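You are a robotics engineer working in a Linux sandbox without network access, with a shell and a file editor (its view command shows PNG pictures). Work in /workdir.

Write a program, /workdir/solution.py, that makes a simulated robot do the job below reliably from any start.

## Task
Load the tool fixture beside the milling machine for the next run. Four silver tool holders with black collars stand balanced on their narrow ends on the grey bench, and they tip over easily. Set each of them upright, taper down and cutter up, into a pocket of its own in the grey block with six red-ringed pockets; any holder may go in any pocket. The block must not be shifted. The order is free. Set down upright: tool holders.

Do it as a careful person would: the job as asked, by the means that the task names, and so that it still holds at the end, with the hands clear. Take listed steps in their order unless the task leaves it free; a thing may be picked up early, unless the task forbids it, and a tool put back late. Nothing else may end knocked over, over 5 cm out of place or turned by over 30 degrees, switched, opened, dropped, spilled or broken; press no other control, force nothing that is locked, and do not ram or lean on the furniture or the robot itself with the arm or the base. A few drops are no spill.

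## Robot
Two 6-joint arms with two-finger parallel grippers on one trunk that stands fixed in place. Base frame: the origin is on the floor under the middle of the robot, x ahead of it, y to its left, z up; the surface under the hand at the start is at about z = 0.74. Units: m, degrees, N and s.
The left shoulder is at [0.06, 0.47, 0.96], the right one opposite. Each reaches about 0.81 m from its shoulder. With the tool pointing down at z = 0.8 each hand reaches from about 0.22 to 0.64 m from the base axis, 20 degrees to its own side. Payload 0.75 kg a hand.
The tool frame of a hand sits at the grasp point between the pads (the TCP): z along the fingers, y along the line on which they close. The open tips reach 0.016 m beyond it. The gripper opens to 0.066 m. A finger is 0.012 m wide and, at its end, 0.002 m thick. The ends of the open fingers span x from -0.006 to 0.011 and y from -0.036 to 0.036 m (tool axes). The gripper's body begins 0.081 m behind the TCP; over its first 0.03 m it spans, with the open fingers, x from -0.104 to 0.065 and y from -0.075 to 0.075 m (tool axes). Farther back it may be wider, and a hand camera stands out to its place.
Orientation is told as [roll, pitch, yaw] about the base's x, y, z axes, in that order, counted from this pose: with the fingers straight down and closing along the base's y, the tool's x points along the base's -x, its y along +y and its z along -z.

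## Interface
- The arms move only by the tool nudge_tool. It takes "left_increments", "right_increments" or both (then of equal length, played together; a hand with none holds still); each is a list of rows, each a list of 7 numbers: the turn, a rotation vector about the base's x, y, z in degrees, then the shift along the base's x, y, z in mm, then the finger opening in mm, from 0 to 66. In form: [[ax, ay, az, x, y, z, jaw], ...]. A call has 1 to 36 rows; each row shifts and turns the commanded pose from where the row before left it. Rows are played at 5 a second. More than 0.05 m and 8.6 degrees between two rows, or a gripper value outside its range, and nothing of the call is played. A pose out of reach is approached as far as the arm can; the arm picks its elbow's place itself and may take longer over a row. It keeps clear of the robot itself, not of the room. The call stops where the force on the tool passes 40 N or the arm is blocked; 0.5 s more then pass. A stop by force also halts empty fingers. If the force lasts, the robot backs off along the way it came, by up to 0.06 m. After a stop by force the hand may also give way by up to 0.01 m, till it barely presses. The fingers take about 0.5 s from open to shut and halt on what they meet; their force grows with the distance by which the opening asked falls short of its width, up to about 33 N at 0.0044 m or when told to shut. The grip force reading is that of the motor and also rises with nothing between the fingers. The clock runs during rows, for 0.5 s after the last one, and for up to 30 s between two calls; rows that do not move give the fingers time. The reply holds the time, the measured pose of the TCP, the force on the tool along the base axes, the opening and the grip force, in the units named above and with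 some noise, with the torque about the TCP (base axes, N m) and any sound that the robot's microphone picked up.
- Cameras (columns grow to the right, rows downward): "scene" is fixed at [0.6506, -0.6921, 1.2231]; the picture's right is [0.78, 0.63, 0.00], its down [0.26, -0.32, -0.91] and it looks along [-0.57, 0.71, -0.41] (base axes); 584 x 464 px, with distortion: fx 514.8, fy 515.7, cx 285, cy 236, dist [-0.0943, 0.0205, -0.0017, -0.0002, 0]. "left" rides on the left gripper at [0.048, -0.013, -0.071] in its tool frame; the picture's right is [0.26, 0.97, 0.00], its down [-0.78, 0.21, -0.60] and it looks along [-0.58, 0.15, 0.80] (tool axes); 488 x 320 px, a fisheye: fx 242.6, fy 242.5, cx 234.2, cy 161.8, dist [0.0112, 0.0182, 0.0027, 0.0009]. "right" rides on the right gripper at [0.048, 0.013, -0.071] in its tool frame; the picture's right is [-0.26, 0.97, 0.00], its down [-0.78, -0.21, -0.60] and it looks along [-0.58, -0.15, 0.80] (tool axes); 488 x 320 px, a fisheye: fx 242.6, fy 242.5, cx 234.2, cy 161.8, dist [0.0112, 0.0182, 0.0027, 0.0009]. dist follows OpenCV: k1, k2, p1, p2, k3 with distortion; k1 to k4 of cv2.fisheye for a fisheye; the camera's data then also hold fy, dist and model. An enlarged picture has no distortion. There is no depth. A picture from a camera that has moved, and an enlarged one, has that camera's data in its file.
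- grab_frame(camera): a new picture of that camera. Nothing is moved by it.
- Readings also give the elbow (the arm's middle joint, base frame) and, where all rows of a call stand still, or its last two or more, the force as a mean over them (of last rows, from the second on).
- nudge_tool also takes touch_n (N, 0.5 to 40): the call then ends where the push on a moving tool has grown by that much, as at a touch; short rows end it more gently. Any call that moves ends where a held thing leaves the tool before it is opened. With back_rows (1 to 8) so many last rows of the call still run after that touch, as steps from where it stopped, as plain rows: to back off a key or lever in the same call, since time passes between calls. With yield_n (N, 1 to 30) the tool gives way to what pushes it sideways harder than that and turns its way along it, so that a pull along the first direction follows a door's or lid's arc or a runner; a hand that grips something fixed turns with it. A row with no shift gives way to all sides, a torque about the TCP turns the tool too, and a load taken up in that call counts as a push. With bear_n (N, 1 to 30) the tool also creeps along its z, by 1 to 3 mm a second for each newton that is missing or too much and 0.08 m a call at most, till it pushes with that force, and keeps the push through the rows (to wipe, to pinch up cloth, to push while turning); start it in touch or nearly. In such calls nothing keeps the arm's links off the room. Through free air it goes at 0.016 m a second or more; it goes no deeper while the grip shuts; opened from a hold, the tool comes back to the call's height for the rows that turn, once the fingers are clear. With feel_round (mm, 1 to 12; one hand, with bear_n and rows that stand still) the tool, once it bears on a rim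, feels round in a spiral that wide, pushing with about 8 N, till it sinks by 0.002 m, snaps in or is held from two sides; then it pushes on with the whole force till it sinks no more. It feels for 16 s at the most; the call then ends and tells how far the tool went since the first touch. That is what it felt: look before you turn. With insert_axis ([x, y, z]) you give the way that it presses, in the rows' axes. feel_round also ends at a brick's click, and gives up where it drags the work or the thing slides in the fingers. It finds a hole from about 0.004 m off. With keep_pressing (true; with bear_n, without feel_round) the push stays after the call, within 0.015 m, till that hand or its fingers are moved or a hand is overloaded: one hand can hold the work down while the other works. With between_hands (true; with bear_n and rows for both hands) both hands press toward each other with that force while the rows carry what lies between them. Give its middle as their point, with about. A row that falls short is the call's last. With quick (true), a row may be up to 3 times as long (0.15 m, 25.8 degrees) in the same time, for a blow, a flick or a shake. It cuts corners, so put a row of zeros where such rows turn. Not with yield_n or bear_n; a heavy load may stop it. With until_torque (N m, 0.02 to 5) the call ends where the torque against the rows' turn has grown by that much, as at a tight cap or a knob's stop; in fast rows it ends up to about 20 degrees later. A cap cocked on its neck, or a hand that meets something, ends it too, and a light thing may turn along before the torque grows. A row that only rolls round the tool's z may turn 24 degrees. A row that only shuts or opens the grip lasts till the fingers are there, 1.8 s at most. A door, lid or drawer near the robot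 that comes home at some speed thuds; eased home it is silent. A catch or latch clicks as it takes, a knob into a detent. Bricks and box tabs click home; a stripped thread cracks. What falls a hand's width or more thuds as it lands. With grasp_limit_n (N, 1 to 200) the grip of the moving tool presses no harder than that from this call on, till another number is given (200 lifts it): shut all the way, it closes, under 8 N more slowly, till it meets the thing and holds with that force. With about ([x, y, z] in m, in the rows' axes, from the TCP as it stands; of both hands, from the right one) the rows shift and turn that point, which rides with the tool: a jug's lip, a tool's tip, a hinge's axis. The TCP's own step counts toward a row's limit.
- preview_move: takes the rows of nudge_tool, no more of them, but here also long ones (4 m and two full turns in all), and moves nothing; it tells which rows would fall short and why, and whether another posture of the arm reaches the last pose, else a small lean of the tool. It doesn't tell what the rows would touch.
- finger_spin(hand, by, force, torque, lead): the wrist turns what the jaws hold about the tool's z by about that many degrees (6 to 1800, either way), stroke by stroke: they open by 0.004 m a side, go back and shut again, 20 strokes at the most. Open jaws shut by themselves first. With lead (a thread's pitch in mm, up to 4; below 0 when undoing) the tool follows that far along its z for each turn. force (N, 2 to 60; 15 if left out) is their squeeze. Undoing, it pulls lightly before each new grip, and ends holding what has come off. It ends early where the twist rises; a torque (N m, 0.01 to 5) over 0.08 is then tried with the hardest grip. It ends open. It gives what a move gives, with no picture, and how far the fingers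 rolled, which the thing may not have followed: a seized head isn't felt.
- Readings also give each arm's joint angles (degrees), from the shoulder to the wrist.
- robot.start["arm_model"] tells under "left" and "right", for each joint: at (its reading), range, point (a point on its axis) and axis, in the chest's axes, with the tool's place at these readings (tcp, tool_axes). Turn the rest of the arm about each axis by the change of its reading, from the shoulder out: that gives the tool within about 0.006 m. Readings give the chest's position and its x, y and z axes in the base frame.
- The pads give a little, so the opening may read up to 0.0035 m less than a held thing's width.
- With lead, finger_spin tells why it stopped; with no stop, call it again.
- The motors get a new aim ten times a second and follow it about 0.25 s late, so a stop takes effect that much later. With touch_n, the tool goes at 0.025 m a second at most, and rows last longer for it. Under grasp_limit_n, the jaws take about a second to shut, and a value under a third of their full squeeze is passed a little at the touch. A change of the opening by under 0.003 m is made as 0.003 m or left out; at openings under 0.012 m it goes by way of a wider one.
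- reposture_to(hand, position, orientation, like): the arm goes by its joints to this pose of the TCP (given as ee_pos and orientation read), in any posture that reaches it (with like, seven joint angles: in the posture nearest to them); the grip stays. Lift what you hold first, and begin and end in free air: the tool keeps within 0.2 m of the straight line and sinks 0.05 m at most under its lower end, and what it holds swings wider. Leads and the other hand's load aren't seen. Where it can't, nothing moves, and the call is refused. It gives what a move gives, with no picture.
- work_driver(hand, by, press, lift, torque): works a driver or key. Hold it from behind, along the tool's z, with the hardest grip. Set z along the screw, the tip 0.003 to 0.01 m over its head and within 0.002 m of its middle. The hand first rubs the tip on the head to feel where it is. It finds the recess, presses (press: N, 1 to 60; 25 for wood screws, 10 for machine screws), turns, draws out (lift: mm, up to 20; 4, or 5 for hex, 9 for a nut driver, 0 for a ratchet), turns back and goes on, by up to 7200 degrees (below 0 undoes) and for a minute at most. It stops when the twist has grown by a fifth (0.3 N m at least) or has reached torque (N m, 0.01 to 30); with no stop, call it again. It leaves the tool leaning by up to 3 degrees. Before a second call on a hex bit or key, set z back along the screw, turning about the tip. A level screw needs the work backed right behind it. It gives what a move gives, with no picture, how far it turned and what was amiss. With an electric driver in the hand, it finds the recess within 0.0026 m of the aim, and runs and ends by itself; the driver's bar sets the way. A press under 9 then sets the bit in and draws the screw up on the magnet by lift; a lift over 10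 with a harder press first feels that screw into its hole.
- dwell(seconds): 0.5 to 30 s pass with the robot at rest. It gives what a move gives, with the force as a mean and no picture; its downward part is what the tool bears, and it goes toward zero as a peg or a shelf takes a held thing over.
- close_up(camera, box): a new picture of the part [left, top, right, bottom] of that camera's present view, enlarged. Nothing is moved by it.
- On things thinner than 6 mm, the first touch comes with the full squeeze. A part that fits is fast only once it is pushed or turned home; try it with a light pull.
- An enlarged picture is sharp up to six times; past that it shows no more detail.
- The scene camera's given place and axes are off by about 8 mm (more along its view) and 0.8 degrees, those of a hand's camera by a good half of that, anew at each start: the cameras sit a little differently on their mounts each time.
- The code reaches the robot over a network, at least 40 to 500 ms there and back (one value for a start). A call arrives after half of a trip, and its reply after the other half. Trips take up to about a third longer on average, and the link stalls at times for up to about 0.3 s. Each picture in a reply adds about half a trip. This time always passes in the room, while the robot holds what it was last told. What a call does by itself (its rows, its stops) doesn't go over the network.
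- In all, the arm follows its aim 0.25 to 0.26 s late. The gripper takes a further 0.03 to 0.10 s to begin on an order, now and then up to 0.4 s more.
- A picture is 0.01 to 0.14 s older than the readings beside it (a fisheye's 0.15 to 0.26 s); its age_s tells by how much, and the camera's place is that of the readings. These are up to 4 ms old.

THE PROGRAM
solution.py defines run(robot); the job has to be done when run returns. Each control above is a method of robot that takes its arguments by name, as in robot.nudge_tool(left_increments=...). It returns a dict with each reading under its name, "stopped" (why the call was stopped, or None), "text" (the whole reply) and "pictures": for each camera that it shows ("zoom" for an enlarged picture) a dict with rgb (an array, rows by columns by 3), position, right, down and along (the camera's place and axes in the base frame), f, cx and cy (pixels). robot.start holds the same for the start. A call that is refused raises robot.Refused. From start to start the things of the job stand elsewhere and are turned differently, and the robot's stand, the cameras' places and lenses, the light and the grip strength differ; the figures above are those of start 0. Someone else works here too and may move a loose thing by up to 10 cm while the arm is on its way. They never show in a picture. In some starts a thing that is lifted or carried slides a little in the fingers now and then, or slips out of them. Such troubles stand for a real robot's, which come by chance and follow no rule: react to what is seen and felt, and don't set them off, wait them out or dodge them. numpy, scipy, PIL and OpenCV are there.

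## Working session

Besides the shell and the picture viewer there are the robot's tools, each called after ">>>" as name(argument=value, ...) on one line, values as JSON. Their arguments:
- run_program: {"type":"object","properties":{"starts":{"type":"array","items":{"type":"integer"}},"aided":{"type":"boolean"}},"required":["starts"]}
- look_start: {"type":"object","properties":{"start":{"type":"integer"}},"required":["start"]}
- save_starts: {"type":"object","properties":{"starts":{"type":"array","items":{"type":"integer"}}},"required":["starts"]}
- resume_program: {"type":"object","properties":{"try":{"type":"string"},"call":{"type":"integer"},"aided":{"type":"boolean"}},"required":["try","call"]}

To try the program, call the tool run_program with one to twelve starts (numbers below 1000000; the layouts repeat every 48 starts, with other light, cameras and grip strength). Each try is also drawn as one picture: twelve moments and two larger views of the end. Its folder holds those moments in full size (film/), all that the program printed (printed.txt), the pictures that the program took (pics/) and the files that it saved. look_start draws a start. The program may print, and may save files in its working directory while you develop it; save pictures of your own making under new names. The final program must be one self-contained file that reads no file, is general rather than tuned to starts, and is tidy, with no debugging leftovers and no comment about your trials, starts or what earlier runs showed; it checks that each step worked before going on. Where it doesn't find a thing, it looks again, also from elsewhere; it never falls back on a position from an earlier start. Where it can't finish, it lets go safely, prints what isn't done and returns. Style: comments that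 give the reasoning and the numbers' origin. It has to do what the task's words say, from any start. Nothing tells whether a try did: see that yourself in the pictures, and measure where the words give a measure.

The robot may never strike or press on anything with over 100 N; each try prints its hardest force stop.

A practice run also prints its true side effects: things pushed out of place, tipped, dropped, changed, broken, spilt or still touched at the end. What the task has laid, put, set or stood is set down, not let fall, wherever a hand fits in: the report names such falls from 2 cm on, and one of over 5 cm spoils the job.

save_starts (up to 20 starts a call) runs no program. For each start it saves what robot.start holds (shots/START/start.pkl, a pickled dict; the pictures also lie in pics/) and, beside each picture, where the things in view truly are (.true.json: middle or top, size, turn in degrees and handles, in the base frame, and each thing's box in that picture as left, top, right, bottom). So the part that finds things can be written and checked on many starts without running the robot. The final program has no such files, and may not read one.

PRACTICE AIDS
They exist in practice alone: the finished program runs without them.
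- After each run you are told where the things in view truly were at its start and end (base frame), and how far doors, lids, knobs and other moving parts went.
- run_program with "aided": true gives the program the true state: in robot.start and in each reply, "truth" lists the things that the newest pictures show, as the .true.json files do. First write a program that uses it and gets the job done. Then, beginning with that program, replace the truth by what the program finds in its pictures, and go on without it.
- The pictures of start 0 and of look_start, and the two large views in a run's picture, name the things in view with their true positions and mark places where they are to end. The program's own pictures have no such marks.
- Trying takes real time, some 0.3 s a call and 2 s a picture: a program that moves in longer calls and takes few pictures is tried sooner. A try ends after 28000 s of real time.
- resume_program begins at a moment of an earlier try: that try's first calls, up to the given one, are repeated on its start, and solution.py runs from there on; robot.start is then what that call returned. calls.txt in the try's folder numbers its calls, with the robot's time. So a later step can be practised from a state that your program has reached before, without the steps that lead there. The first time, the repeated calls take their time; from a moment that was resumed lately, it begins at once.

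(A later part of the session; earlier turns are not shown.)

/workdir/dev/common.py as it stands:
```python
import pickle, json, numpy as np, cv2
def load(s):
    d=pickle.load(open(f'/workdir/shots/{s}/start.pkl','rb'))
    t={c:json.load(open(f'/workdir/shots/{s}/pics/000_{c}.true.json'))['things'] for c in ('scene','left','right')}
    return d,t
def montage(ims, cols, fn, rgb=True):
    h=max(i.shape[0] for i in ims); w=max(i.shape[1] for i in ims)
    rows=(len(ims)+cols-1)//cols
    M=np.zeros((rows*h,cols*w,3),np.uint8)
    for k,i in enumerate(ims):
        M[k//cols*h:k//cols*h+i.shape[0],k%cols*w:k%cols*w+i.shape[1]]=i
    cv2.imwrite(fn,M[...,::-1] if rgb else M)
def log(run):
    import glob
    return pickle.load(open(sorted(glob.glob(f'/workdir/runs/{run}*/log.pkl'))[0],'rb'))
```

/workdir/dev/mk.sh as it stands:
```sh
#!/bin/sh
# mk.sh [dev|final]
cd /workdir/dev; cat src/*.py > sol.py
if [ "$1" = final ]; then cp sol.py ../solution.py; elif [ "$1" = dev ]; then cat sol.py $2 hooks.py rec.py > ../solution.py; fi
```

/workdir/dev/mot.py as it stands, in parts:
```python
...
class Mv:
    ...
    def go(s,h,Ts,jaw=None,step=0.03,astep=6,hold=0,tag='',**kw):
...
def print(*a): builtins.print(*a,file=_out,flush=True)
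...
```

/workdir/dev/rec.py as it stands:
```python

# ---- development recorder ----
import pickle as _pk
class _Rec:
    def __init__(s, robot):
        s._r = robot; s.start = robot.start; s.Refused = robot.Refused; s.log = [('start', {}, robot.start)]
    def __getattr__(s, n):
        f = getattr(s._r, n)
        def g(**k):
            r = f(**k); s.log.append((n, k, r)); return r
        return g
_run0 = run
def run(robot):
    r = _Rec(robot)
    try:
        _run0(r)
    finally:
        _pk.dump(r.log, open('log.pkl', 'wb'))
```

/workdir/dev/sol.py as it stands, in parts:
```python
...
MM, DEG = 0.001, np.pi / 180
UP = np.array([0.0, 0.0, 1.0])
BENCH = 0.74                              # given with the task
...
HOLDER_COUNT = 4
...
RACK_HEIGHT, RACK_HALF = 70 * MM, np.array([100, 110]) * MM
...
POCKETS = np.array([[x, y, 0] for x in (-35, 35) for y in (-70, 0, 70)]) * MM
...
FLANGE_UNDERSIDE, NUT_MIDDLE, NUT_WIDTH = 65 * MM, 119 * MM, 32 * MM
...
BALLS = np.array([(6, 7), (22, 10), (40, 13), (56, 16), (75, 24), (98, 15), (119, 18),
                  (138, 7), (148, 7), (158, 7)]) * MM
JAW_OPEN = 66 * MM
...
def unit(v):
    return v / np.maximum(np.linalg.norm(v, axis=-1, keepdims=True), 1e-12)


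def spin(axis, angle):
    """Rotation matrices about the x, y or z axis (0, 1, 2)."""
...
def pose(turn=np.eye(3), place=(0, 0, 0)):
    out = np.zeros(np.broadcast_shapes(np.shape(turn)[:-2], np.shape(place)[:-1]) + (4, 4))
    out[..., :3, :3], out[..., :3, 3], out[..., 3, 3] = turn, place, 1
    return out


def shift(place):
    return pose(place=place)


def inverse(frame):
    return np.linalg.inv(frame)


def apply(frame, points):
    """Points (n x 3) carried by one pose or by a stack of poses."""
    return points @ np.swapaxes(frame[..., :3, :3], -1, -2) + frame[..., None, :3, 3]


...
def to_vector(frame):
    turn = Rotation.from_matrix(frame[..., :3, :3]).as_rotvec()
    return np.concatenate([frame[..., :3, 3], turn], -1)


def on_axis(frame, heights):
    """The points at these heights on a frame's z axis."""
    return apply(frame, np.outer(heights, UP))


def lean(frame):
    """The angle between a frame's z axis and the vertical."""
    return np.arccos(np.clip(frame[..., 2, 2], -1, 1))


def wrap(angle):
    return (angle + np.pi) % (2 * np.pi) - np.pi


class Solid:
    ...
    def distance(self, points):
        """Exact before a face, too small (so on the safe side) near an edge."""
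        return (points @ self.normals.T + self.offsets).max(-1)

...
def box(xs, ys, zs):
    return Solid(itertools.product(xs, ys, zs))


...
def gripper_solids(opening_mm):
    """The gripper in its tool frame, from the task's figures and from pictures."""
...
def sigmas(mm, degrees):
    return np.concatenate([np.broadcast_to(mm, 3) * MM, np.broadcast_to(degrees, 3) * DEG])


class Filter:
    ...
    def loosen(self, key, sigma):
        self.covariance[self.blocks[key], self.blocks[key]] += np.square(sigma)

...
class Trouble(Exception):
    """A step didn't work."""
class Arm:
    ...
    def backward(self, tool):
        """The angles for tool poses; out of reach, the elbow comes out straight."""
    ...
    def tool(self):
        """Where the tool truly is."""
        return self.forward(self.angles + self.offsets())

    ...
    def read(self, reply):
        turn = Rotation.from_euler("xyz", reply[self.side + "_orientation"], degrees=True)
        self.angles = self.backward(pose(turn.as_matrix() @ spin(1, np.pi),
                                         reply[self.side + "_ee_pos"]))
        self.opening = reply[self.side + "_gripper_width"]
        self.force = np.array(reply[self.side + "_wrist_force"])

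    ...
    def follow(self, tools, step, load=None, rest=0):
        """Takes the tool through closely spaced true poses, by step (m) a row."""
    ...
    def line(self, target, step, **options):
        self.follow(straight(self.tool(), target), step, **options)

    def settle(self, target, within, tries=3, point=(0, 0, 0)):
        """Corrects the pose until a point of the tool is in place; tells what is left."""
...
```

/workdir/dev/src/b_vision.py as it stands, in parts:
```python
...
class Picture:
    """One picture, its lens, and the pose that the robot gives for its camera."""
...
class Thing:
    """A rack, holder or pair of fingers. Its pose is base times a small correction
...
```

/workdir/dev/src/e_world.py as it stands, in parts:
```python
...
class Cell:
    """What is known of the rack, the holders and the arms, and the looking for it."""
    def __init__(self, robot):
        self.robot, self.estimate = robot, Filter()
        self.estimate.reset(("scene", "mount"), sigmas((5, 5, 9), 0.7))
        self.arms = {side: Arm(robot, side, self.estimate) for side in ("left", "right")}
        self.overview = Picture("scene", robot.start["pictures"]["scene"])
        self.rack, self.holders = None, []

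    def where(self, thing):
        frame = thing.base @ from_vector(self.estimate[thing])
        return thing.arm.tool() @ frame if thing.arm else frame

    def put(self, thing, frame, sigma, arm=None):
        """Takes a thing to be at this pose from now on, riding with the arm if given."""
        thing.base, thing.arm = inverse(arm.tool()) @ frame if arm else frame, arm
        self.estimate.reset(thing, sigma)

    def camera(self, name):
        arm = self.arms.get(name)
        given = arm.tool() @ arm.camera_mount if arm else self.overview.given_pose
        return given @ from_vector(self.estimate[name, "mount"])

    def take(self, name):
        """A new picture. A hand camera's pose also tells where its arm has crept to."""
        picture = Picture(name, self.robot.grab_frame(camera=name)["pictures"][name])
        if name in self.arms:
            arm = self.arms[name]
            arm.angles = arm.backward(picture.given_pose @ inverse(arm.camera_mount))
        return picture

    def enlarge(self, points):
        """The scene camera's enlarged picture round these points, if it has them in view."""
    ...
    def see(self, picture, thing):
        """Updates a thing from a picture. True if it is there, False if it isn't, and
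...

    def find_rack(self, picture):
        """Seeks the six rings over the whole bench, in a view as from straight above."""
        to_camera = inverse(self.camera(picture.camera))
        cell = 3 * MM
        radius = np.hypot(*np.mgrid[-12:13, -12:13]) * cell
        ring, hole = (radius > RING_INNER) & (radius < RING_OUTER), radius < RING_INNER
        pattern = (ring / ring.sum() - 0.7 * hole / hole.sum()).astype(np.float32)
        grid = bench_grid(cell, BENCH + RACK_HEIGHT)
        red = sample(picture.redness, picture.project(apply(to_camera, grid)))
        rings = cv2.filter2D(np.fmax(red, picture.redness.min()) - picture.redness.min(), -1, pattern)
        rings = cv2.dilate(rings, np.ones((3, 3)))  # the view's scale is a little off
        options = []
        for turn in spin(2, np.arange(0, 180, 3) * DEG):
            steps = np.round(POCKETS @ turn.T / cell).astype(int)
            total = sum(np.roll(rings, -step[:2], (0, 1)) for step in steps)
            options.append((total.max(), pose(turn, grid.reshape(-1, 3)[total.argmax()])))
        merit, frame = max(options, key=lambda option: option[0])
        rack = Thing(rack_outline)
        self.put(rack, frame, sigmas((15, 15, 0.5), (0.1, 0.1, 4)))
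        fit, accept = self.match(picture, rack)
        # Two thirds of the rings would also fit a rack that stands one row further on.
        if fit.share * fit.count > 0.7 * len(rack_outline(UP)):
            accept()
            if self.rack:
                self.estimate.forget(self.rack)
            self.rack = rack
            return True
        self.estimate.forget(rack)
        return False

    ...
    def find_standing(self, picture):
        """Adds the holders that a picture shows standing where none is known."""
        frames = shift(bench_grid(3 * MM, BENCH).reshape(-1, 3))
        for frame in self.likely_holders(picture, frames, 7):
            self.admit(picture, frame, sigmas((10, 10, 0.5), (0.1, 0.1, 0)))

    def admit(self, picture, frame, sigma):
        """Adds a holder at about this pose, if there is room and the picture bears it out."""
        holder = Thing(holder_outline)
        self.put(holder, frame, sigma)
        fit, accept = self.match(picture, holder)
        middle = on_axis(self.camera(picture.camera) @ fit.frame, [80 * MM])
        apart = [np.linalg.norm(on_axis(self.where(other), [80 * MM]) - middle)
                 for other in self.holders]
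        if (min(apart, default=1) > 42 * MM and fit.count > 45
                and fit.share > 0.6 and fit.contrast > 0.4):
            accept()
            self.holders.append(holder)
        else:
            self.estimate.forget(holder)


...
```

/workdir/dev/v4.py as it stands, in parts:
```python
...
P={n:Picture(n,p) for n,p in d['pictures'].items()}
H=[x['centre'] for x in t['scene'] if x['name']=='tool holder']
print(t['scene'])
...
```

View /workdir/dev/a.png

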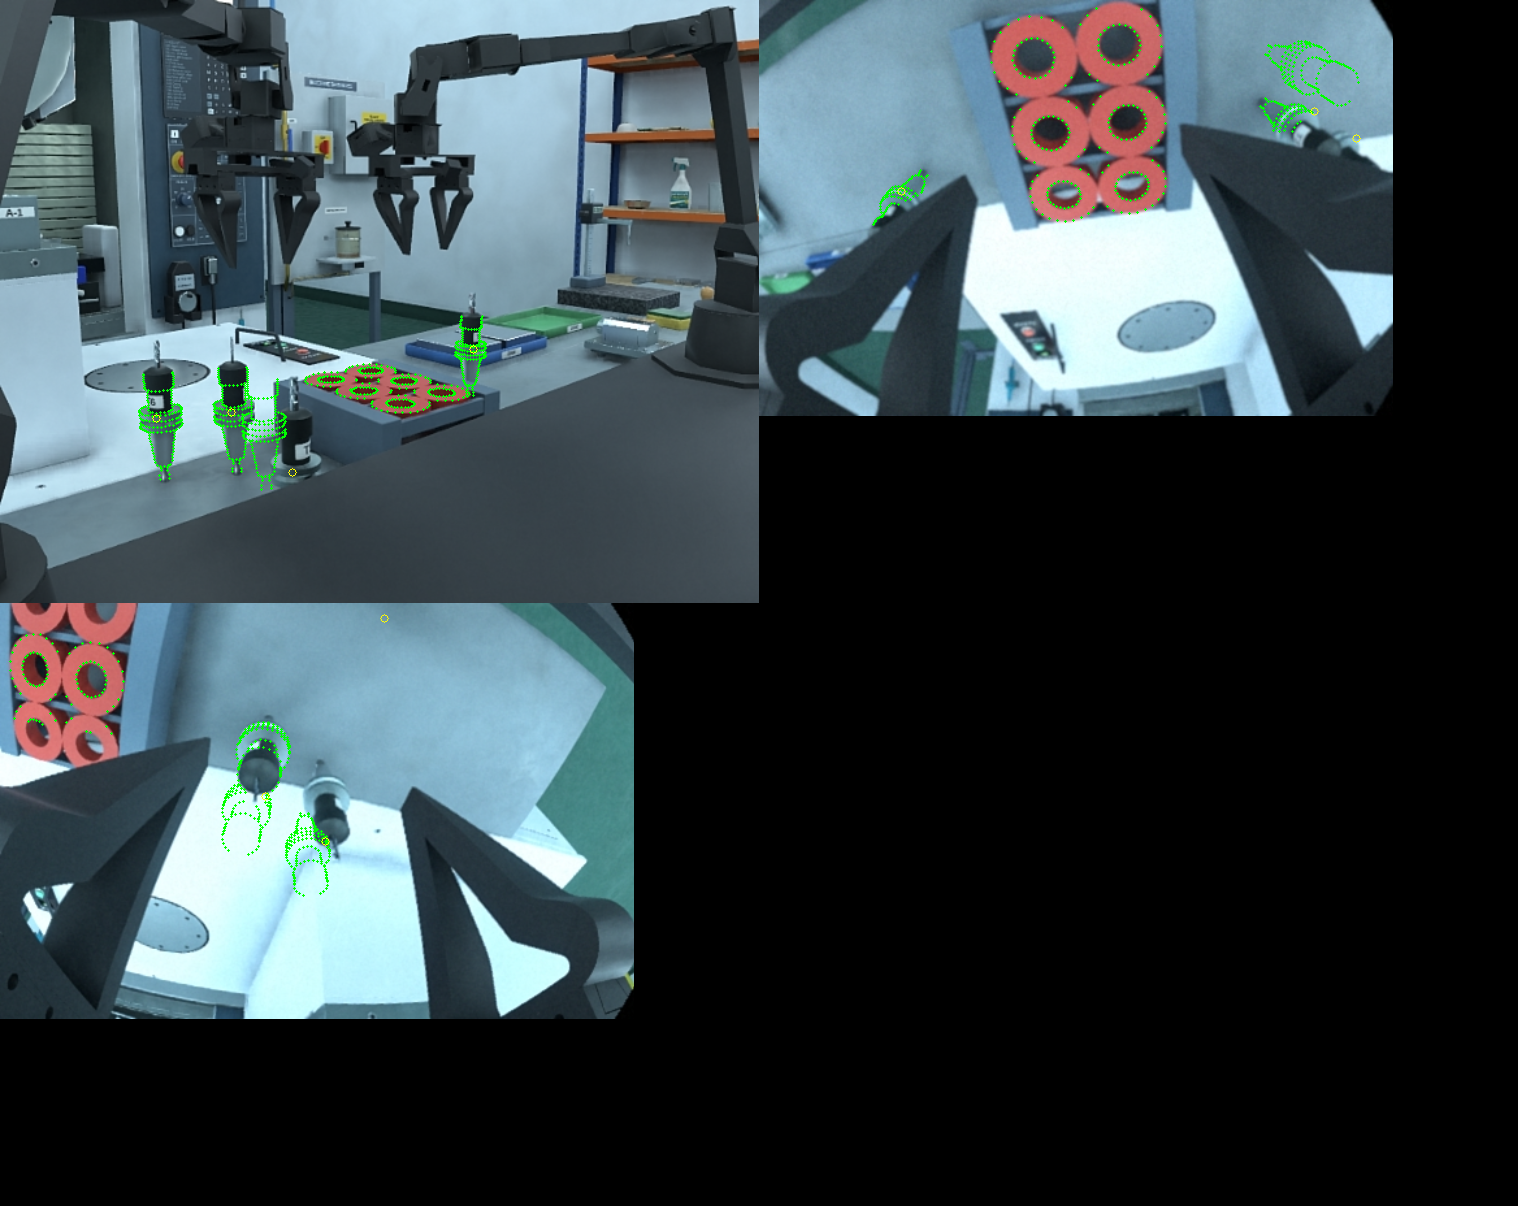

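```bash
cd /workdir/dev; export OMP_NUM_THREADS=1 OPENBLAS_NUM_THREADS=1
cat > src/f_plan.py <<'E'

# ---------------------------------------------------------------- planning

TILTS = np.array([0, 12, 24, 34, 44, 52, 60, 66]) * DEG  # beyond, the camera meets the rack
SWINGS = np.arange(-120, 121, 10) * DEG  # of the tool's heading from the arm's bearing
GRIP_POINT = np.array([3, 0, 2]) * MM    # the middle of the pads, in the tool frame
JAW_RELEASE = 52 * MM                    # 10 mm free on each side of the nut
HOVER = BENCH + RACK_HEIGHT + 16 * MM    # a carried holder's foot clears the rack here
OVER_ALL = BENCH + 185 * MM              # 18 mm over a seated holder's cutter


def turned(heading, tilt, roll=0.0):
    """The tool's axes when it tilts from straight down toward a heading."""
    return spin(2, heading) @ spin(0, roll) @ spin(1, np.pi - tilt)


def bearing(arm, place):
    return np.arctan2(place[1] - arm.shoulder[1], place[0] - arm.shoulder[0])


def grips_at(arm, place, point=GRIP_POINT):
    """Tool poses, by tilt and swing, that bring a point of the tool to a place."""
    return pose(turned(bearing(arm, place) + SWINGS, TILTS[:, None]), place) @ shift(-point)


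def tightness(room, scale):
    """A cost that is small while room is over a few times scale, and steep below zero."""
    return np.exp(-np.maximum(room, 0) / scale) + 10 * np.maximum(-room, 0) / scale


def balls_of(frame):
    return np.column_stack([on_axis(frame, BALLS[:, 0]), BALLS[:, 1]])


def gaps_to_balls(tools, opening, balls):
    """The gap between the gripper, at each pose, and each ball (x, y, z, radius)."""
    local = apply(inverse(tools), balls[:, :3])
    solids = gripper_solids(round(opening / MM))
    return np.min([solid.distance(local) for solid in solids], axis=0) - balls[:, 3]


def gripper_corners(tools, opening):
    return apply(tools, np.vstack([solid.corners for solid in gripper_solids(round(opening / MM))]))


def gaps_to_furniture(cell, points):
    """The gaps between points and the bench, the rack, the robot's stand and the machine."""
    # Measured in pictures: the stand's plate, the arms' feet, and the machine's
    # column, which stands to the left at least 0.1 m behind the bench.
    gaps = [points[..., 2] - BENCH,
            np.maximum(points[..., 0] - 0.175, points[..., 2] - 0.835),
            np.maximum(cell.bench_edge + 0.1 - points[..., 0], 0.17 - points[..., 1])]
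    for arm in cell.arms.values():
        gaps.append(np.linalg.norm(points[..., :2] - arm.shoulder[:2], axis=-1) - 0.1)
    if cell.rack:
        rack = cell.where(cell.rack)
        beside = np.abs((points - rack[:3, 3]) @ rack[:3, :2]) - RACK_HALF
        gaps.append(np.maximum(beside.max(-1), points[..., 2] - BENCH - RACK_HEIGHT))
    return np.min(gaps, axis=0)


def arm_balls(arm):
    """Balls that cover an arm's gripper and forearm."""
    hand = on_axis(arm.tool(), [-0.02, -0.1, -arm.lengths[2]])
    upper = spin(2, arm.angles[0]) @ spin(1, -arm.angles[1])
    forearm = np.linspace(hand[-1], arm.shoulder + arm.lengths[0] * upper[:, 0], 5)[1:]
    return np.column_stack([np.vstack([hand, forearm]), [0.06, 0.12, 0.06] + [0.05] * 4])


def find_way(cell, arm, target):
    """Poses that lead clear of everything to a target, with what the arm carries.

    The straight way is bent at two points, which are drawn at random, ever closer
    round the best pair. A carried holder keeps its tilt, so it stays upright."""
    ends = []
    for frame in (arm.tool(), target):
        heading, roll, tilt = Rotation.from_matrix(frame[:3, :3] @ spin(1, np.pi)).as_euler("ZXY")
        ahead = bearing(arm, frame[:3, 3])
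        ends.append([*frame[:3, 3], ahead + wrap(heading - ahead), -tilt, roll])
    carried = next((holder for holder in cell.holders if holder.arm is arm), None)
    balls = np.vstack([arm_balls(cell.other(arm))] + [
        balls_of(cell.where(holder)) for holder in cell.holders if holder is not carried])

    def bent(bends, count):
        shares = [np.interp(np.linspace(0, 1, count), (0, 0.25, 0.75, 1), peak)
                  for peak in ((0, 1, 0, 0), (0, 0, 1, 0))]
        way = np.linspace(*ends, count) + np.transpose(shares) @ bends
        return pose(turned(*np.moveaxis(way[..., 3:], -1, 0)), way[..., :3])

    def judge(tools):
        corners = gripper_corners(tools, arm.opening)
        gap = np.minimum(gaps_to_balls(tools, arm.opening, balls).min(-1),
                         gaps_to_furniture(cell, corners).min(-1))
        if carried:
            load = on_axis(tools @ inverse(arm.tool()) @ cell.where(carried), BALLS[:, 0])
            apart = np.linalg.norm(load[..., None, :] - balls[:, :3], axis=-1) - balls[:, 3]
            room = np.minimum(apart.min(-1), gaps_to_furniture(cell, load)) - BALLS[:, 1]
            gap, low = np.minimum(gap, room.min(-1)), 0
        else:  # an empty hand stays over all holders, since one may have been moved
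            low = np.maximum(OVER_ALL - corners[..., 2].min(-1), 0)
        margin = arm.margin(tools)
        swing = (np.diff(arm.backward(tools), axis=-2) ** 2).sum((-1, -2)) * tools.shape[-3]
        length = np.linalg.norm(np.diff(tools[..., :3, 3], axis=-2), axis=-1).sum(-1)
        risk = 8 * tightness(gap - 4 * MM, 10 * MM) + 2 * tightness(margin, 3 * DEG) + 50 * low
        return 2 * length + 0.3 * np.sqrt(swing) + risk.mean(-1), gap, margin

    chance, best = np.random.default_rng(0), np.zeros((2, 6))
    spread = np.array([0.06, 0.06, 0.06, 20 * DEG, 0 if carried else 10 * DEG, 0])
    for _ in range(3):
        for scale in (1, 0.6, 0.35, 0.2):
            bends = best + scale * spread * chance.normal(size=(60, 2, 6))
            bends[:4] = best + np.array([0, 0.04, 0.08, 0.12])[:, None, None] * np.eye(6)[2] * scale
            best = bends[judge(bent(bends, 21))[0].argmin()]
        way = bent(best, 81)
        _, gap, margin = judge(way)
        if (gap.min() > min(6 * MM, gap[[0, -1]].min() - 2 * MM)
                and margin.min() > min(0, margin[0]) - 3 * DEG):
            return way[1:]
    raise Trouble(f"the {arm.side} arm has no clear way")


def lookout(cell, arm, place, distance, tilt, swing):
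    """A pose over all holders, near this tilt and swing, from which the hand camera has
    a place in the part of its view that the fingers leave free, 19 degrees off their line."""
    best = np.inf, None
    for extra in (0, 0.04, 0.08, 0.14, 0.2, 0.3):
        sight = arm.camera_mount[:3, 3] + (distance + extra) * spin(1, -19 * DEG)[:, 2]
        tools = grips_at(arm, place, sight)
        corners = gripper_corners(tools, JAW_OPEN)
        gap = np.min([corners[..., 2].min(-1) - OVER_ALL,
                      gaps_to_furniture(cell, corners).min(-1) - 15 * MM,
                      gaps_to_balls(tools, JAW_OPEN, arm_balls(cell.other(arm))).min(-1) - 0.05], axis=0)
        cost = (2 * np.abs(TILTS[:, None] - tilt) + np.abs(SWINGS - swing) + 8 * extra
                + 100 * (gap < 0) + 100 * (arm.margin(tools) < 4 * DEG))
        if cost.min() < min(best[0], 100):
            best = cost.min(), tools.reshape(-1, 4, 4)[cost.argmin()]
    return best[1]


class Plan:
    """The cheapest series of moves that puts every holder into a pocket. Its sites are
    the six pockets and then the places on the bench; a move empties one into another."""

    def __init__(self, cell):
        seats = cell.seats()
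        self.holders = {cell.pocket_of(holder): holder for holder in cell.holders}
        self.holders.pop(None, None)
        frames = list(shift(seats))
        for holder in cell.holders:
            if cell.pocket_of(holder) is None:
                self.holders[len(frames)] = holder
                frames.append(cell.where(holder))
        self.arms, self.feet = list(cell.arms.values()), np.array(frames)[:, :3, 3]
        balls = np.vstack([balls_of(frame) for frame in frames])
        self.costs, self.gaps = [], []  # by site, then by arm, tilt and swing
        for site, foot in enumerate(self.feet):
            opening = JAW_RELEASE if site < len(seats) else JAW_OPEN
            grips = np.array([grips_at(arm, foot + UP * NUT_MIDDLE) for arm in self.arms])
            # The hand comes in along its fingers and lifts straight up, or the reverse.
            lifts = shift(np.outer([0, 0.5, 1], UP) * (HOVER - foot[2]))
            tools = np.array([lift @ grips for lift in lifts]
                             + [grips @ shift(-UP * back) for back in (0.03, 0.06)])
            margin = np.array([arm.margin(tools[:, i]).min(0) for i, arm in enumerate(self.arms)])
            gap = gaps_to_furniture(cell, gripper_corners(tools, opening)).min((0, -1))
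            self.costs.append(np.where(margin < 0, np.inf, 2 * tightness(margin, 6 * DEG))
                              + self.gap_cost(gap) + 0.3 * SWINGS ** 2
                              + 1.5 * (TILTS[:, None] - 15 * DEG) ** 2)
            gaps = gaps_to_balls(tools, opening, balls).min(0)
            self.gaps.append(gaps.reshape(*margin.shape, len(frames), -1).min(-1))

    @staticmethod
    def gap_cost(gap):
        return np.where(gap < 4 * MM, np.inf, 6 * tightness(gap, 8 * MM))

    @functools.lru_cache(maxsize=4096)
    def grip_costs(self, site, others):
        return self.costs[site] + self.gap_cost(self.gaps[site][..., list(others)].min(-1, initial=1))

    def moves(self):
        """The moves (holder, arm, tilt, swing, site, swing there), by Dijkstra's search;
        where not all holders can be seated, those that seat the most."""
        pockets, ticket = frozenset(range(len(POCKETS))), itertools.count()
        queue, done, best = [(0, next(ticket), frozenset(self.holders), [])], set(), (np.inf, [])
        while queue and best[0]:
            total, _, taken, moves = heapq.heappop(queue)
            if taken in done:
                continue
            done.add(taken)
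            if len(taken - pockets) < best[0]:
                best = len(taken - pockets), moves
                self.total = total
            for source, goal in itertools.product(taken, pockets - taken):
                others = taken - {source}
                pick, place = self.grip_costs(source, others), self.grip_costs(goal, others)
                both = pick.min(-1) + place.min(-1)
                way = np.unravel_index(both.argmin(), both.shape)
                if both[way] < np.inf:
                    move = (self.holders.get(source), self.arms[way[0]], TILTS[way[1]],
                            SWINGS[pick[way].argmin()], goal, SWINGS[place[way].argmin()])
                    # A move as such costs about as much as the tightest grip allowed.
                    heapq.heappush(queue, (total + both[way] + 4, next(ticket),
                                           others | {goal}, moves + [move]))
        return best[1]

E
python - <<'E'
p='src/e_world.py'; s=open(p).read()
s=s.replace('''        self.rack, self.holders = None, []
''','''        self.rack, self.holders = None, []
        self.bench_edge = 0.43  # the bench reaches at least this far, and as far as its holders

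    def other(self, arm):
        return next(other for other in self.arms.values() if other is not arm)

    def seats(self):
        """Where the foot of a holder is in each pocket: its flange rests on the ring."""
        feet = apply(self.where(self.rack), POCKETS) - UP * FLANGE_UNDERSIDE
        return np.maximum(feet, [-np.inf, -np.inf, BENCH])

    def pocket_of(self, holder):
        """The pocket in which a holder sits upright and right down, if any."""
        frame = self.where(holder)
        misses = np.linalg.norm(self.seats() + UP * FLANGE_UNDERSIDE
                                - on_axis(frame, [FLANGE_UNDERSIDE]), axis=1)
        return int(misses.argmin()) if misses.min() < 8 * MM and lean(frame) < 6 * DEG else None
''')
s=s.replace('''            self.holders.append(holder)
''','''            self.holders.append(holder)
            self.bench_edge = max(self.bench_edge, middle[0, 0])
''')
open(p,'w').write(s)
E
cat > p1.py <<'E'
from common import *; from sol import *; import time, sys
class R: pass
def truecell(s):
    d,t=load(s); r=R(); r.start=d; c=Cell(r)
    for x in t['scene']:
        if x['name']=='tool holder':
            h=Thing(holder_outline); c.put(h,shift([*x['centre'][:2],BENCH]),sigmas(1,1)); c.holders.append(h); c.bench_edge=max(c.bench_edge,x['centre'][0])
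        elif 'rack' in x['name']:
            c.rack=Thing(rack_outline); c.put(c.rack,pose(spin(2,x['yaw']*DEG+(0 if x['size'][0]<x['size'][1] else np.pi/2)),[*x['centre'][:2],0.81]),sigmas(1,1))
    return c
if __name__=='__main__':
  for s in range(36):
    c=truecell(s); y0=c.where(c.rack)
    if s!=9:
        c.find_rack(c.overview); R_=c.where(c.rack).copy(); R_[:3,3]=y0[:3,3]; c.put(c.rack,R_,sigmas(1,1))
    t0=time.time(); p=Plan(c); m=p.moves()
    print(s,len(m),round(p.total-4*len(m),1),' | '.join(f'{a.side[0]} t{t/DEG:.0f} {s1/DEG:.0f}>{s2/DEG:.0f} p{g}' for h,a,t,s1,g,s2 in m),round(time.time()-t0,1))
E
./mk.sh; python p1.py
```

```text
0 4 2.2 r t24 -50>20 p4 | l t24 -40>-10 p5 | r t0 0>0 p0 | l t24 10>40 p2 1.2
1 4 1.8 r t12 0>0 p1 | r t12 -40>30 p2 | r t24 0>-40 p5 | l t24 40>0 p3 1.2
2 4 2.1 r t12 0>0 p4 | r t12 -40>0 p0 | l t34 40>-20 p5 | l t24 -20>30 p2 1.3
3 4 2.2 r t12 0>0 p3 | l t24 -40>0 p5 | r t24 -30>-40 p2 | r t34 0>-40 p0 1.1
4 4 2.4 r t12 -20>0 p2 | r t24 10>-30 p0 | l t44 -40>-20 p3 | l t34 30>-10 p5 1.1
5 4 1.9 l t34 -40>0 p1 | l t24 40>-20 p0 | r t12 0>0 p5 | l t12 0>40 p3 1.1
6 4 1.8 r t24 0>-20 p3 | l t24 -40>0 p5 | r t12 -10>10 p2 | r t34 0>40 p0 1.1
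7 4 1.9 r t24 -10>0 p3 | r t12 0>0 p2 | r t34 0>40 p0 | l t34 40>-20 p5 1.2
8 4 3.2 r t12 0>0 p3 | r t44 -10>-40 p1 | l t34 -40>10 p2 | l t34 40>-40 p5 1.1
9 4 1.8 r t12 0>0 p3 | r t34 -10>40 p0 | r t24 0>-30 p4 | r t0 0>0 p2 1.1
10 4 1.8 r t12 0>0 p2 | l t24 40>0 p5 | r t24 0>-10 p0 | l t34 40>-10 p3 1.1
11 4 1.4 l t24 -30>0 p4 | r t12 0>0 p0 | l t12 0>-20 p5 | l t12 -20>50 p2 1.0
12 4 2.2 r t12 -30>0 p5 | r t12 10>0 p3 | r t24 0>40 p2 | r t34 0>40 p0 1.0
13 4 2.6 r t24 0>30 p1 | l t44 -40>20 p4 | r t12 0>10 p5 | l t34 30>-30 p3 1.1
14 4 1.6 l t24 10>0 p0 | r t24 0>30 p1 | r t12 0>0 p5 | l t24 40>30 p3 1.0
15 4 2.7 l t34 -40>0 p0 | r t34 -10>40 p1 | r t12 0>0 p5 | l t24 10>20 p3 1.0
16 4 1.9 r t12 10>0 p1 | r t12 20>30 p2 | l t24 40>0 p3 | r t34 10>-40 p5 1.0
17 4 2.2 l t34 -40>0 p0 | r t24 -10>30 p1 | r t12 0>0 p5 | l t24 20>20 p3 1.0
18 4 1.4 r t12 0>0 p3 | r t24 10>-40 p0 | l t24 40>0 p1 | l t12 -20>0 p2 0.9
19 4 2.0 r t12 0>0 p4 | r t12 10>40 p3 | r t12 0>-20 p0 | l t34 40>0 p2 1.0
20 4 3.2 r t12 20>0 p3 | l t52 -30>-10 p5 | r t12 0>10 p2 | r t24 0>40 p0 1.0
21 4 1.6 l t24 40>0 p0 | r t24 0>30 p1 | r t12 10>0 p5 | l t24 -20>30 p3 0.9
22 4 1.6 r t12 0>0 p2 | r t12 0>-30 p5 | l t24 40>10 p0 | l t12 -20>30 p3 0.9
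23 4 3.0 r t24 0>20 p0 | l t44 40>0 p4 | l t34 30>20 p5 | r t12 0>20 p2 0.9
24 4 4.2 r t24 -20>-30 p3 | l t60 50>20 p5 | r t12 0>0 p2 | r t24 0>30 p0 1.0
25 4 2.6 r t0 0>0 p1 | r t24 -10>40 p2 | l t34 -40>0 p3 | r t34 10>-40 p5 1.0
26 4 1.7 r t12 0>0 p0 | r t12 10>0 p2 | l t34 -40>0 p5 | l t34 30>0 p3 1.0
27 4 2.3 r t12 0>0 p1 | r t34 0>40 p2 | l t34 -40>10 p4 | l t24 -20>-30 p3 1.0
28 4 2.5 r t12 0>0 p4 | l t34 -40>0 p2 | r t44 -20>50 p3 | r t12 0>-10 p0 1.0
29 3 3.6 r t24 0>10 p0 | r t60 20>-40 p4 | r t12 0>10 p2 1.0
30 4 1.6 r t12 0>0 p1 | r t12 0>0 p5 | l t34 -40>-20 p0 | l t24 20>30 p3 1.0
31 4 1.7 l t24 -40>0 p0 | r t24 -10>20 p1 | r t12 0>-10 p5 | l t12 0>20 p3 1.0
32 4 2.3 r t24 0>-20 p3 | l t44 40>20 p5 | r t12 0>10 p2 | r t34 0>40 p0 1.0
33 4 1.8 l t34 -40>-10 p4 | r t12 0>0 p0 | l t12 0>-10 p5 | l t12 0>50 p2 1.1
34 4 2.8 r t34 10>-30 p3 | r t12 0>0 p2 | l t34 50>0 p5 | r t34 0>50 p0 1.0
35 4 1.7 r t24 10>10 p0 | r t12 0>-10 p2 | l t34 -40>-10 p3 | l t24 -30>-10 p5 1.2
```

```bash
cd /workdir/dev; export OMP_NUM_THREADS=1 OPENBLAS_NUM_THREADS=1; python - <<'E'
from p1 import *
np.set_printoptions(precision=3,suppress=True,linewidth=200)
c=truecell(29); y0=c.where(c.rack); c.find_rack(c.overview)
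print([c.where(h)[:2,3] for h in c.holders]); print(c.seats()); print(np.linalg.norm(c.seats()[:,:2]-c.arms['left'].shoulder[:2],axis=1), c.arms['left'].shoulder)
p=Plan(c)
for i,k in enumerate(p.costs): print(i,k.min(-1).round(1).tolist())
E
```

```text
[array([0.522, 0.202]), array([ 0.445, -0.441]), array([0.336, 0.053]), array([0.339, 0.216])]
[[ 0.532 -0.272  0.745]
 [ 0.463 -0.282  0.745]
 [ 0.394 -0.291  0.745]
 [ 0.523 -0.203  0.745]
 [ 0.453 -0.213  0.745]
 [ 0.384 -0.222  0.745]]
[0.88  0.853 0.831 0.817 0.788 0.764] [0.06 0.47 0.96]
0 [[inf, inf, inf, inf, inf, inf, inf, inf], [0.2, 0.1, 0.2, 0.4, 0.6, 0.8, 1.2, 1.9]]
1 [[inf, inf, inf, inf, inf, inf, inf, inf], [0.1, 0.1, 0.2, 0.4, 0.6, 0.8, 1.3, 2.0]]
2 [[inf, inf, inf, inf, inf, inf, inf, inf], [0.1, 0.1, 0.3, 0.4, 0.6, 0.9, 1.5, 2.3]]
3 [[inf, inf, inf, inf, inf, inf, inf, inf], [0.3, 0.1, 0.1, 0.4, 0.6, 0.8, 1.2, 1.9]]
4 [[inf, inf, inf, inf, inf, inf, inf, inf], [0.1, 0.1, 0.2, 0.4, 0.6, 0.8, 1.3, 2.0]]
5 [[inf, inf, inf, inf, inf, inf, inf, inf], [0.1, 0.1, 0.3, 0.4, 0.6, 0.8, 1.3, 2.0]]
6 [[0.4, 0.4, 0.2, 0.3, 0.6, 0.8, 1.1, 1.4], [inf, inf, inf, inf, inf, inf, inf, inf]]
7 [[inf, inf, inf, inf, inf, inf, inf, inf], [0.1, 0.0, 0.2, 0.4, 0.6, 0.8, 1.3, 1.8]]
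8 [[0.1, 0.0, 0.1, 0.3, 0.6, 0.8, 1.1, 1.4], [inf, 0.5, 0.1, 0.3, 0.5, 0.8, 1.1, 1.3]]
9 [[0.1, 0.0, 0.2, 0.4, 0.6, 0.8, 1.4, 1.8], [inf, inf, inf, inf, inf, inf, 1.9, 2.0]]
```

```bash
cd /workdir/dev; export OMP_NUM_THREADS=1 OPENBLAS_NUM_THREADS=1
cat > src/g_job.py <<'E'

# ---------------------------------------------------------------- the job

class Job:
    """The steps of the work. Each raises Trouble if its check fails."""

    def __init__(self, robot):
        self.cell = Cell(robot)

    def travel(self, arm, target, step=30 * MM):
        arm.follow(find_way(self.cell, arm, target), step, rest=1)

    def look_at(self, arm, place, distance, tilt, swing):
        """A hand camera's picture of a place."""
        self.park(self.cell.other(arm))
        target = lookout(self.cell, arm, place, distance, tilt, swing)
        if target is None:
            raise Trouble(f"the {arm.side} camera can't be brought to see {place.round(2)}")
        self.travel(arm, target)
        return self.cell.take(arm.side)

    def park(self, arm):
        """Takes an arm up and to its own side, out of the scene camera's line of sight."""
        eye = self.cell.overview.given_pose[:3, 3]
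        sight = unit(np.array([0.36, -0.08, BENCH + NUT_MIDDLE]) - eye)
        places = np.array([[0.3, np.sign(arm.shoulder[1]) * y, 1.1] for y in (0.44, 0.66)])
        aside = np.linalg.norm(np.cross(places - eye, sight), axis=1)
        place = places[np.minimum(aside, 0.12).argmax()]
        if np.linalg.norm(arm.tool()[:3, 3] - place) > 0.05:
            self.travel(arm, pose(turned(bearing(arm, place), 0.0), place), 40 * MM)

    def survey(self):
        cell = self.cell
        start = {name: Picture(name, data) for name, data in cell.robot.start["pictures"].items()}
        for side, arm in cell.arms.items():
            cell.see(start[side], arm.fingers)
        cell.find_rack(start["scene"])
        cell.see(cell.enlarge(apply(cell.where(cell.rack), POCKETS * 1.6)), cell.rack)
        # Views of the rack in different postures tell each arm's errors apart.
        for arm in cell.arms.values():
            for tilt, swing in np.array([(15, 0), (40, -40), (40, 40)]) * DEG:
                picture = self.look_at(arm, cell.where(cell.rack)[:3, 3], 0.27, tilt, swing)
                cell.see(picture, cell.rack)
        cell.review(cell.take("scene"))

    def pick(self, holder, arm, tilt, swing):
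        """Grips a holder by its nut and lifts it."""
        cell = self.cell
        planned = cell.nut(holder)
        cell.review(self.look_at(arm, planned, 0.17, tilt, swing))
        heading = bearing(arm, planned) + swing

        def grip(back):
            return pose(turned(heading, tilt), cell.nut(holder)) @ shift(-GRIP_POINT - UP * back)

        for back, step in ((60 * MM, 20 * MM), (25 * MM, 10 * MM), (0, 7 * MM)):
            if holder not in cell.holders or np.linalg.norm(cell.nut(holder) - planned) > 15 * MM:
                raise Trouble("a holder isn't where it was")
            arm.line(grip(back), step, rest=1)
            cell.estimate.loosen(holder, sigmas((1, 1, 0), 0))
            if not cell.see(cell.take(arm.side), holder):
                raise Trouble("a holder isn't where it was")
        arm.settle(grip(0), 1.2 * MM)
        arm.grip(*np.array([54, 44, 40, 36, 32, 28, 22, 0]) * MM)
        if abs(arm.opening - NUT_WIDTH + 2 * MM) > 5 * MM:
            raise Trouble("the fingers didn't close on the nut")
        cell.put(holder, pose(spin(2, heading), cell.where(holder)[:3, 3]), sigmas(1.5, (2, 2, 0)), arm)
        self.check_grip(holder)
        arm.line(shift(UP * (HOVER - cell.where(holder)[2, 3])) @ arm.tool(), 12 * MM, load=1, rest=1)
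        self.check_grip(holder)
        self.check_aim(holder)

    def check_grip(self, holder):
        """Sees how a holder sits in the fingers, where it may have slid."""
        cell, arm = self.cell, holder.arm
        if arm.opening < 20 * MM:
            raise Trouble("a holder has slipped out of the fingers")
        picture = cell.take(arm.side)
        for slide in (0.7, 8):
            cell.estimate.loosen(holder, sigmas((slide, 0.2, slide), (0.2, slide, 0)))
            if cell.see(picture, holder):
                cell.see(picture, cell.rack)
                return
        raise Trouble("the holder can't be seen in the fingers")

    def check_aim(self, holder):
        cell = self.cell
        picture = cell.enlarge(apply(cell.where(holder), box((-50, 50), (-50, 50), (-30, 135)).corners))
        cell.see(picture, cell.rack)
        cell.see(picture, holder)

    def place(self, holder, site, swing):
        """Carries a holder to a site, lowers it till it rests, and lets go."""
        cell, arm = self.cell, holder.arm
        heading = bearing(arm, site()) + swing

        def over(height):
            held = inverse(arm.tool()) @ cell.where(holder)
            return pose(spin(2, heading), site() + UP * height) @ inverse(held)

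        hover = HOVER - site()[2]
        self.travel(arm, over(hover), 22 * MM)
        for height, within in ((hover, 3 * MM), (40 * MM, 2 * MM), (14 * MM, 1.2 * MM)):
            if height < hover:
                arm.line(over(height), 8 * MM, rest=1)
            self.check_grip(holder)
            self.check_aim(holder)
            arm.settle(over(height), within)
        arm.line(over(0), 4 * MM, rest=1)
        arm.line(over(-1 * MM), 4 * MM, load=0, rest=1)
        self.check_grip(holder)
        self.check_aim(holder)
        arm.grip(*np.array([28, 32, 36, 44]) * MM, JAW_RELEASE)
        cell.put(holder, shift(site()), sigmas(2, (1.5, 1.5, 0)))
        arm.line(arm.tool() @ shift(-UP * 60 * MM), 12 * MM)
        arm.line(shift(UP * 60 * MM) @ arm.tool(), 20 * MM)
        arm.grip(JAW_OPEN)
        self.check_aim(holder)

    def work(self):
        self.survey()
        for _ in range(4):
            holder, arm, tilt, swing, goal, swing_there = Plan(self.cell).moves()[0]
            self.pick(holder, arm, tilt, swing)
            self.place(holder, lambda: self.cell.seats()[goal], swing_there)


def run(robot):
    Job(robot).work()
E
python - <<'E'
p='src/e_world.py'; s=open(p).read()
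s=s.replace('''    def put(self, thing''','''    def nut(self, holder):
        return on_axis(self.where(holder), [NUT_MIDDLE])[0]

    def put(self, thing''')
s=s.replace('''    def find_rack(self''','''    def review(self, picture):
        self.see(picture, self.rack)
        for holder in self.holders:
            self.see(picture, holder)
        if len(self.holders) < HOLDER_COUNT:
            self.find_standing(picture)

    def find_rack(self''')
open(p,'w').write(s)
E
cat > hooks.py <<'E'

# ---- development hooks ----
import traceback as _tb, time as _time
np.set_printoptions(precision=1, suppress=True, linewidth=220)
_D = dict(f=None, cell=None, n=0)
def _say(*a):
    if _D['f'] is None: _D['f'] = open('dbg.txt', 'w')
    c = _D['cell']; L = getattr(c.robot, 'log', []) if c else []
    print(f'[{len(L)-1}]', *a, file=_D['f'], flush=True)
def _truth(c, near):
    for n, k, r in c.robot.log[::-1][:1]:
        T = r.get('truth') or []
        if isinstance(T, dict): T = [x for v in T.values() for x in (v['things'] if isinstance(v, dict) else v)]
        T = [x for x in T if x['name'] == near[0]]
        if T: return min(T, key=lambda x: np.linalg.norm(np.array(x['centre']) - near[1]))
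def _wrap(cls, name):
    def deco(fn):
        old = getattr(cls, name); setattr(cls, name, lambda *a, **k: fn(old, *a, **k))
    return deco
@_wrap(Cell, '__init__')
def _(old, s, r): old(s, r); _D['cell'] = s
@_wrap(Cell, 'match')
def _(old, s, p, t, *a, **k):
    out = old(s, p, t, *a, **k); _D['fit'] = out[0]; return out
@_wrap(Cell, 'see')
def _(old, s, p, t, *a, **k):
    if p is None: return old(s, p, t, *a, **k)
    rel = lambda: inverse(s.camera(p.camera)) @ s.where(t) @ shift(UP * (0.081 if t in s.holders else 0))
    b = rel(); r = old(s, p, t, *a, **k); f = _D['fit']
    if r is None and not t.arm: return r
    name = 'rack' if t.red else f'h{s.holders.index(t)}' if t in s.holders else 'fing'
    msg = f"  see {p.camera[0]}{'z' if p.dist is None else ' '} {name} {r} {f.count}/{f.share:.2f}/{f.contrast:.2f} sur {getattr(f,'surprise',0):.1f} upd {s.camera(p.camera)[:3,:3]@(rel()-b)[:3,3]/MM}"
    if name != 'fing':
        mid = on_axis(s.where(t), [-0.035 if t.red else 0.081])[0]; x = _truth(s, ('tool holder rack' if t.red else 'tool holder', mid))
        if x: msg += f" err {(mid-x['centre'])/MM} tilt {x['tilt']}/{lean(s.where(t))/DEG:.1f} z {x['foot_top_z'][0]}"
        if t.arm: msg += f" nut {on_axis(inverse(t.arm.tool())@s.where(t),[NUT_MIDDLE])[0]/MM} foot {s.where(t)[:3,3]/MM}"
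    _say(msg); return r
@_wrap(Arm, 'follow')
def _(old, s, tools, *a, **k):
    try: return old(s, tools, *a, **k)
    finally:
        e = to_vector(inverse(tools[-1]) @ s.tool())
        _say(f" move {s.side[0]} to {tools[-1][:3,3]/MM} miss {(s.tool()-tools[-1])[:3,3]/MM} {np.linalg.norm(e[3:])/DEG:.1f}deg F {s.force} w {s.opening/MM:.1f} lag {np.round(s.lag[:,0]/DEG,2).tolist()} t {s.robot.log[-1][2].get('clock')}")
@_wrap(Arm, 'grip')
def _(old, s, *a, **k):
    old(s, *a, **k); _say(f" grip {s.side[0]} {a[-1]/MM:.0f} -> {s.opening/MM:.1f} N {s.robot.log[-1][2].get(s.side+'_grasp_force')}")
@_wrap(Job, 'pick')
def _(old, s, h, arm, tilt, swing):
    _say(f'PICK h{s.cell.holders.index(h)} {arm.side} tilt {tilt/DEG:.0f} swing {swing/DEG:.0f} at {s.cell.nut(h)/MM}'); return old(s, h, arm, tilt, swing)
@_wrap(Job, 'place')
def _(old, s, h, site, swing):
    arm = h.arm; _say(f'PLACE swing {swing/DEG:.0f} at {site()/MM}'); r = old(s, h, site, swing)
    _say('  joints', s.cell.estimate[arm.side, 'joints'] / DEG, 'sag', (s.cell.estimate[arm.side, 'sag'] / DEG).round(2).tolist()); return r
_T0 = Trouble.__init__
def _T(s, *a): _T0(s, *a); _say('TROUBLE', *a)
Trouble.__init__ = _T
_run1 = run
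def run(robot):
    t0 = _time.process_time()
    try: _run1(robot)
    except Exception: _say(_tb.format_exc()); print('EXC', _tb.format_exc()[-300:])
    _say('cpu', round(_time.process_time() - t0), 'clock', [r['clock'] for n, k, r in robot.log if 'clock' in r][-1])
E
./mk.sh dev; python -c "import sys; sys.path.insert(0,'..'); import solution"; python - <<'E'
from common import *
L=log('005_start1')
for n,k,r in L[:6]: print(n, type(r.get('truth')), str(r.get('truth'))[:200])
E
```

```text
start <class 'list'> [{'name': 'tool holder', 'centre': [0.327, 0.058, 0.821], 'size': [0.046, 0.046, 0.162], 'yaw': -178.0, 'tilt': 0, 'foot_top_z': [0.74, 0.902]}, {'name': 'tool holder rack', 'centre': [0.363, -0.139, 
nudge_tool <class 'list'> [{'name': 'tool holder', 'centre': [0.327, 0.058, 0.821], 'size': [0.046, 0.046, 0.162], 'yaw': -178.0, 'tilt': 0, 'foot_top_z': [0.74, 0.902]}, {'name': 'tool holder rack', 'centre': [0.363, -0.139, 
nudge_tool <class 'list'> [{'name': 'tool holder', 'centre': [0.327, 0.058, 0.821], 'size': [0.046, 0.046, 0.162], 'yaw': -178.0, 'tilt': 0, 'foot_top_z': [0.74, 0.902]}, {'name': 'tool holder rack', 'centre': [0.363, -0.139, 
grab_frame <class 'list'> [{'name': 'tool holder', 'centre': [0.327, 0.058, 0.821], 'size': [0.046, 0.046, 0.162], 'yaw': -178.0, 'tilt': 0, 'foot_top_z': [0.74, 0.902]}, {'name': 'tool holder rack', 'centre': [0.363, -0.139, 
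close_up <class 'list'> [{'name': 'tool holder', 'centre': [0.327, 0.058, 0.821], 'size': [0.046, 0.046, 0.162], 'yaw': -178.0, 'tilt': 0, 'foot_top_z': [0.74, 0.902]}, {'name': 'tool holder rack', 'centre': [0.363, -0.139, 
nudge_tool <class 'list'> [{'name': 'tool holder', 'centre': [0.327, 0.058, 0.821], 'size': [0.046, 0.046, 0.162], 'yaw': -178.0, 'tilt': 0, 'foot_top_z': [0.74, 0.902]}, {'name': 'tool holder rack', 'centre': [0.363, -0.139, 
```

>>> run_program(starts=[0], aided=true)

```text
start 0: the program ran to its end; ended at 205 s after 131 calls; force stops 0; side effects: none; picture: runs/007_start0/film.png
truly, at the start (base frame, m): tool holder middle [0.419, 0.099, 0.821], turned 9.0 degrees; tool holder rack middle [0.353, -0.118, 0.775], turned 14.0 degrees; tool holder middle [0.269, -0.371, 0.821], turned 172.0 degrees; tool holder middle [0.219, 0.098, 0.821], turned -167.0 degrees; tool holder middle [0.347, 0.209, 0.821], turned -126.0 degrees
truly, at the end (base frame, m): tool holder middle [0.303, -0.059, 0.825], turned -35.0 degrees; tool holder rack middle [0.353, -0.118, 0.775], turned 14.0 degrees; tool holder middle [0.403, -0.178, 0.825], turned -173.0 degrees; tool holder middle [0.219, 0.098, 0.821], turned -167.0 degrees; tool holder middle [0.319, -0.126, 0.825], turned -106.0 degrees; vice jaw middle [0.354, -0.73, 0.806], slid to 0.0 (shut 0.0, open 0.008); vice screw middle [0.377, -0.73, 0.789], turned to -0.0 degrees (shut 0.0, open -720.0); aluminium blank middle [0.55, -0.503, 0.758], turned -91.0 degrees; fixture pallet middle [0.32, -0.73, 0.774], turned -90.0 degrees
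truly, parts that move: vice jaw slides from 0 (shut) to 8 (open) mm: 0 at the start, 0 to 0 on the way, 0 at the end; vice screw turns from 0 (shut) to -720 (open) degrees: -0 at the start, -0 to -0 on the way, -0 at the end; rack clear button slides from 0 (shut) to 3 (open) mm: -0 at the start, -0 to -0 on the way, -0 at the end
EXC n.py", line 1169, in run
    Job(robot).work()
    ~~~~~~~~~~~~~~~^^
  File "solution.py", line 1163, in work
    holder, arm, tilt, swing, goal, swing_there = Plan(self.cell).moves()[0]
                                                  ~~~~~~~~~~~~~~~~~~~~~~~^^^
IndexError: list index out of range
```

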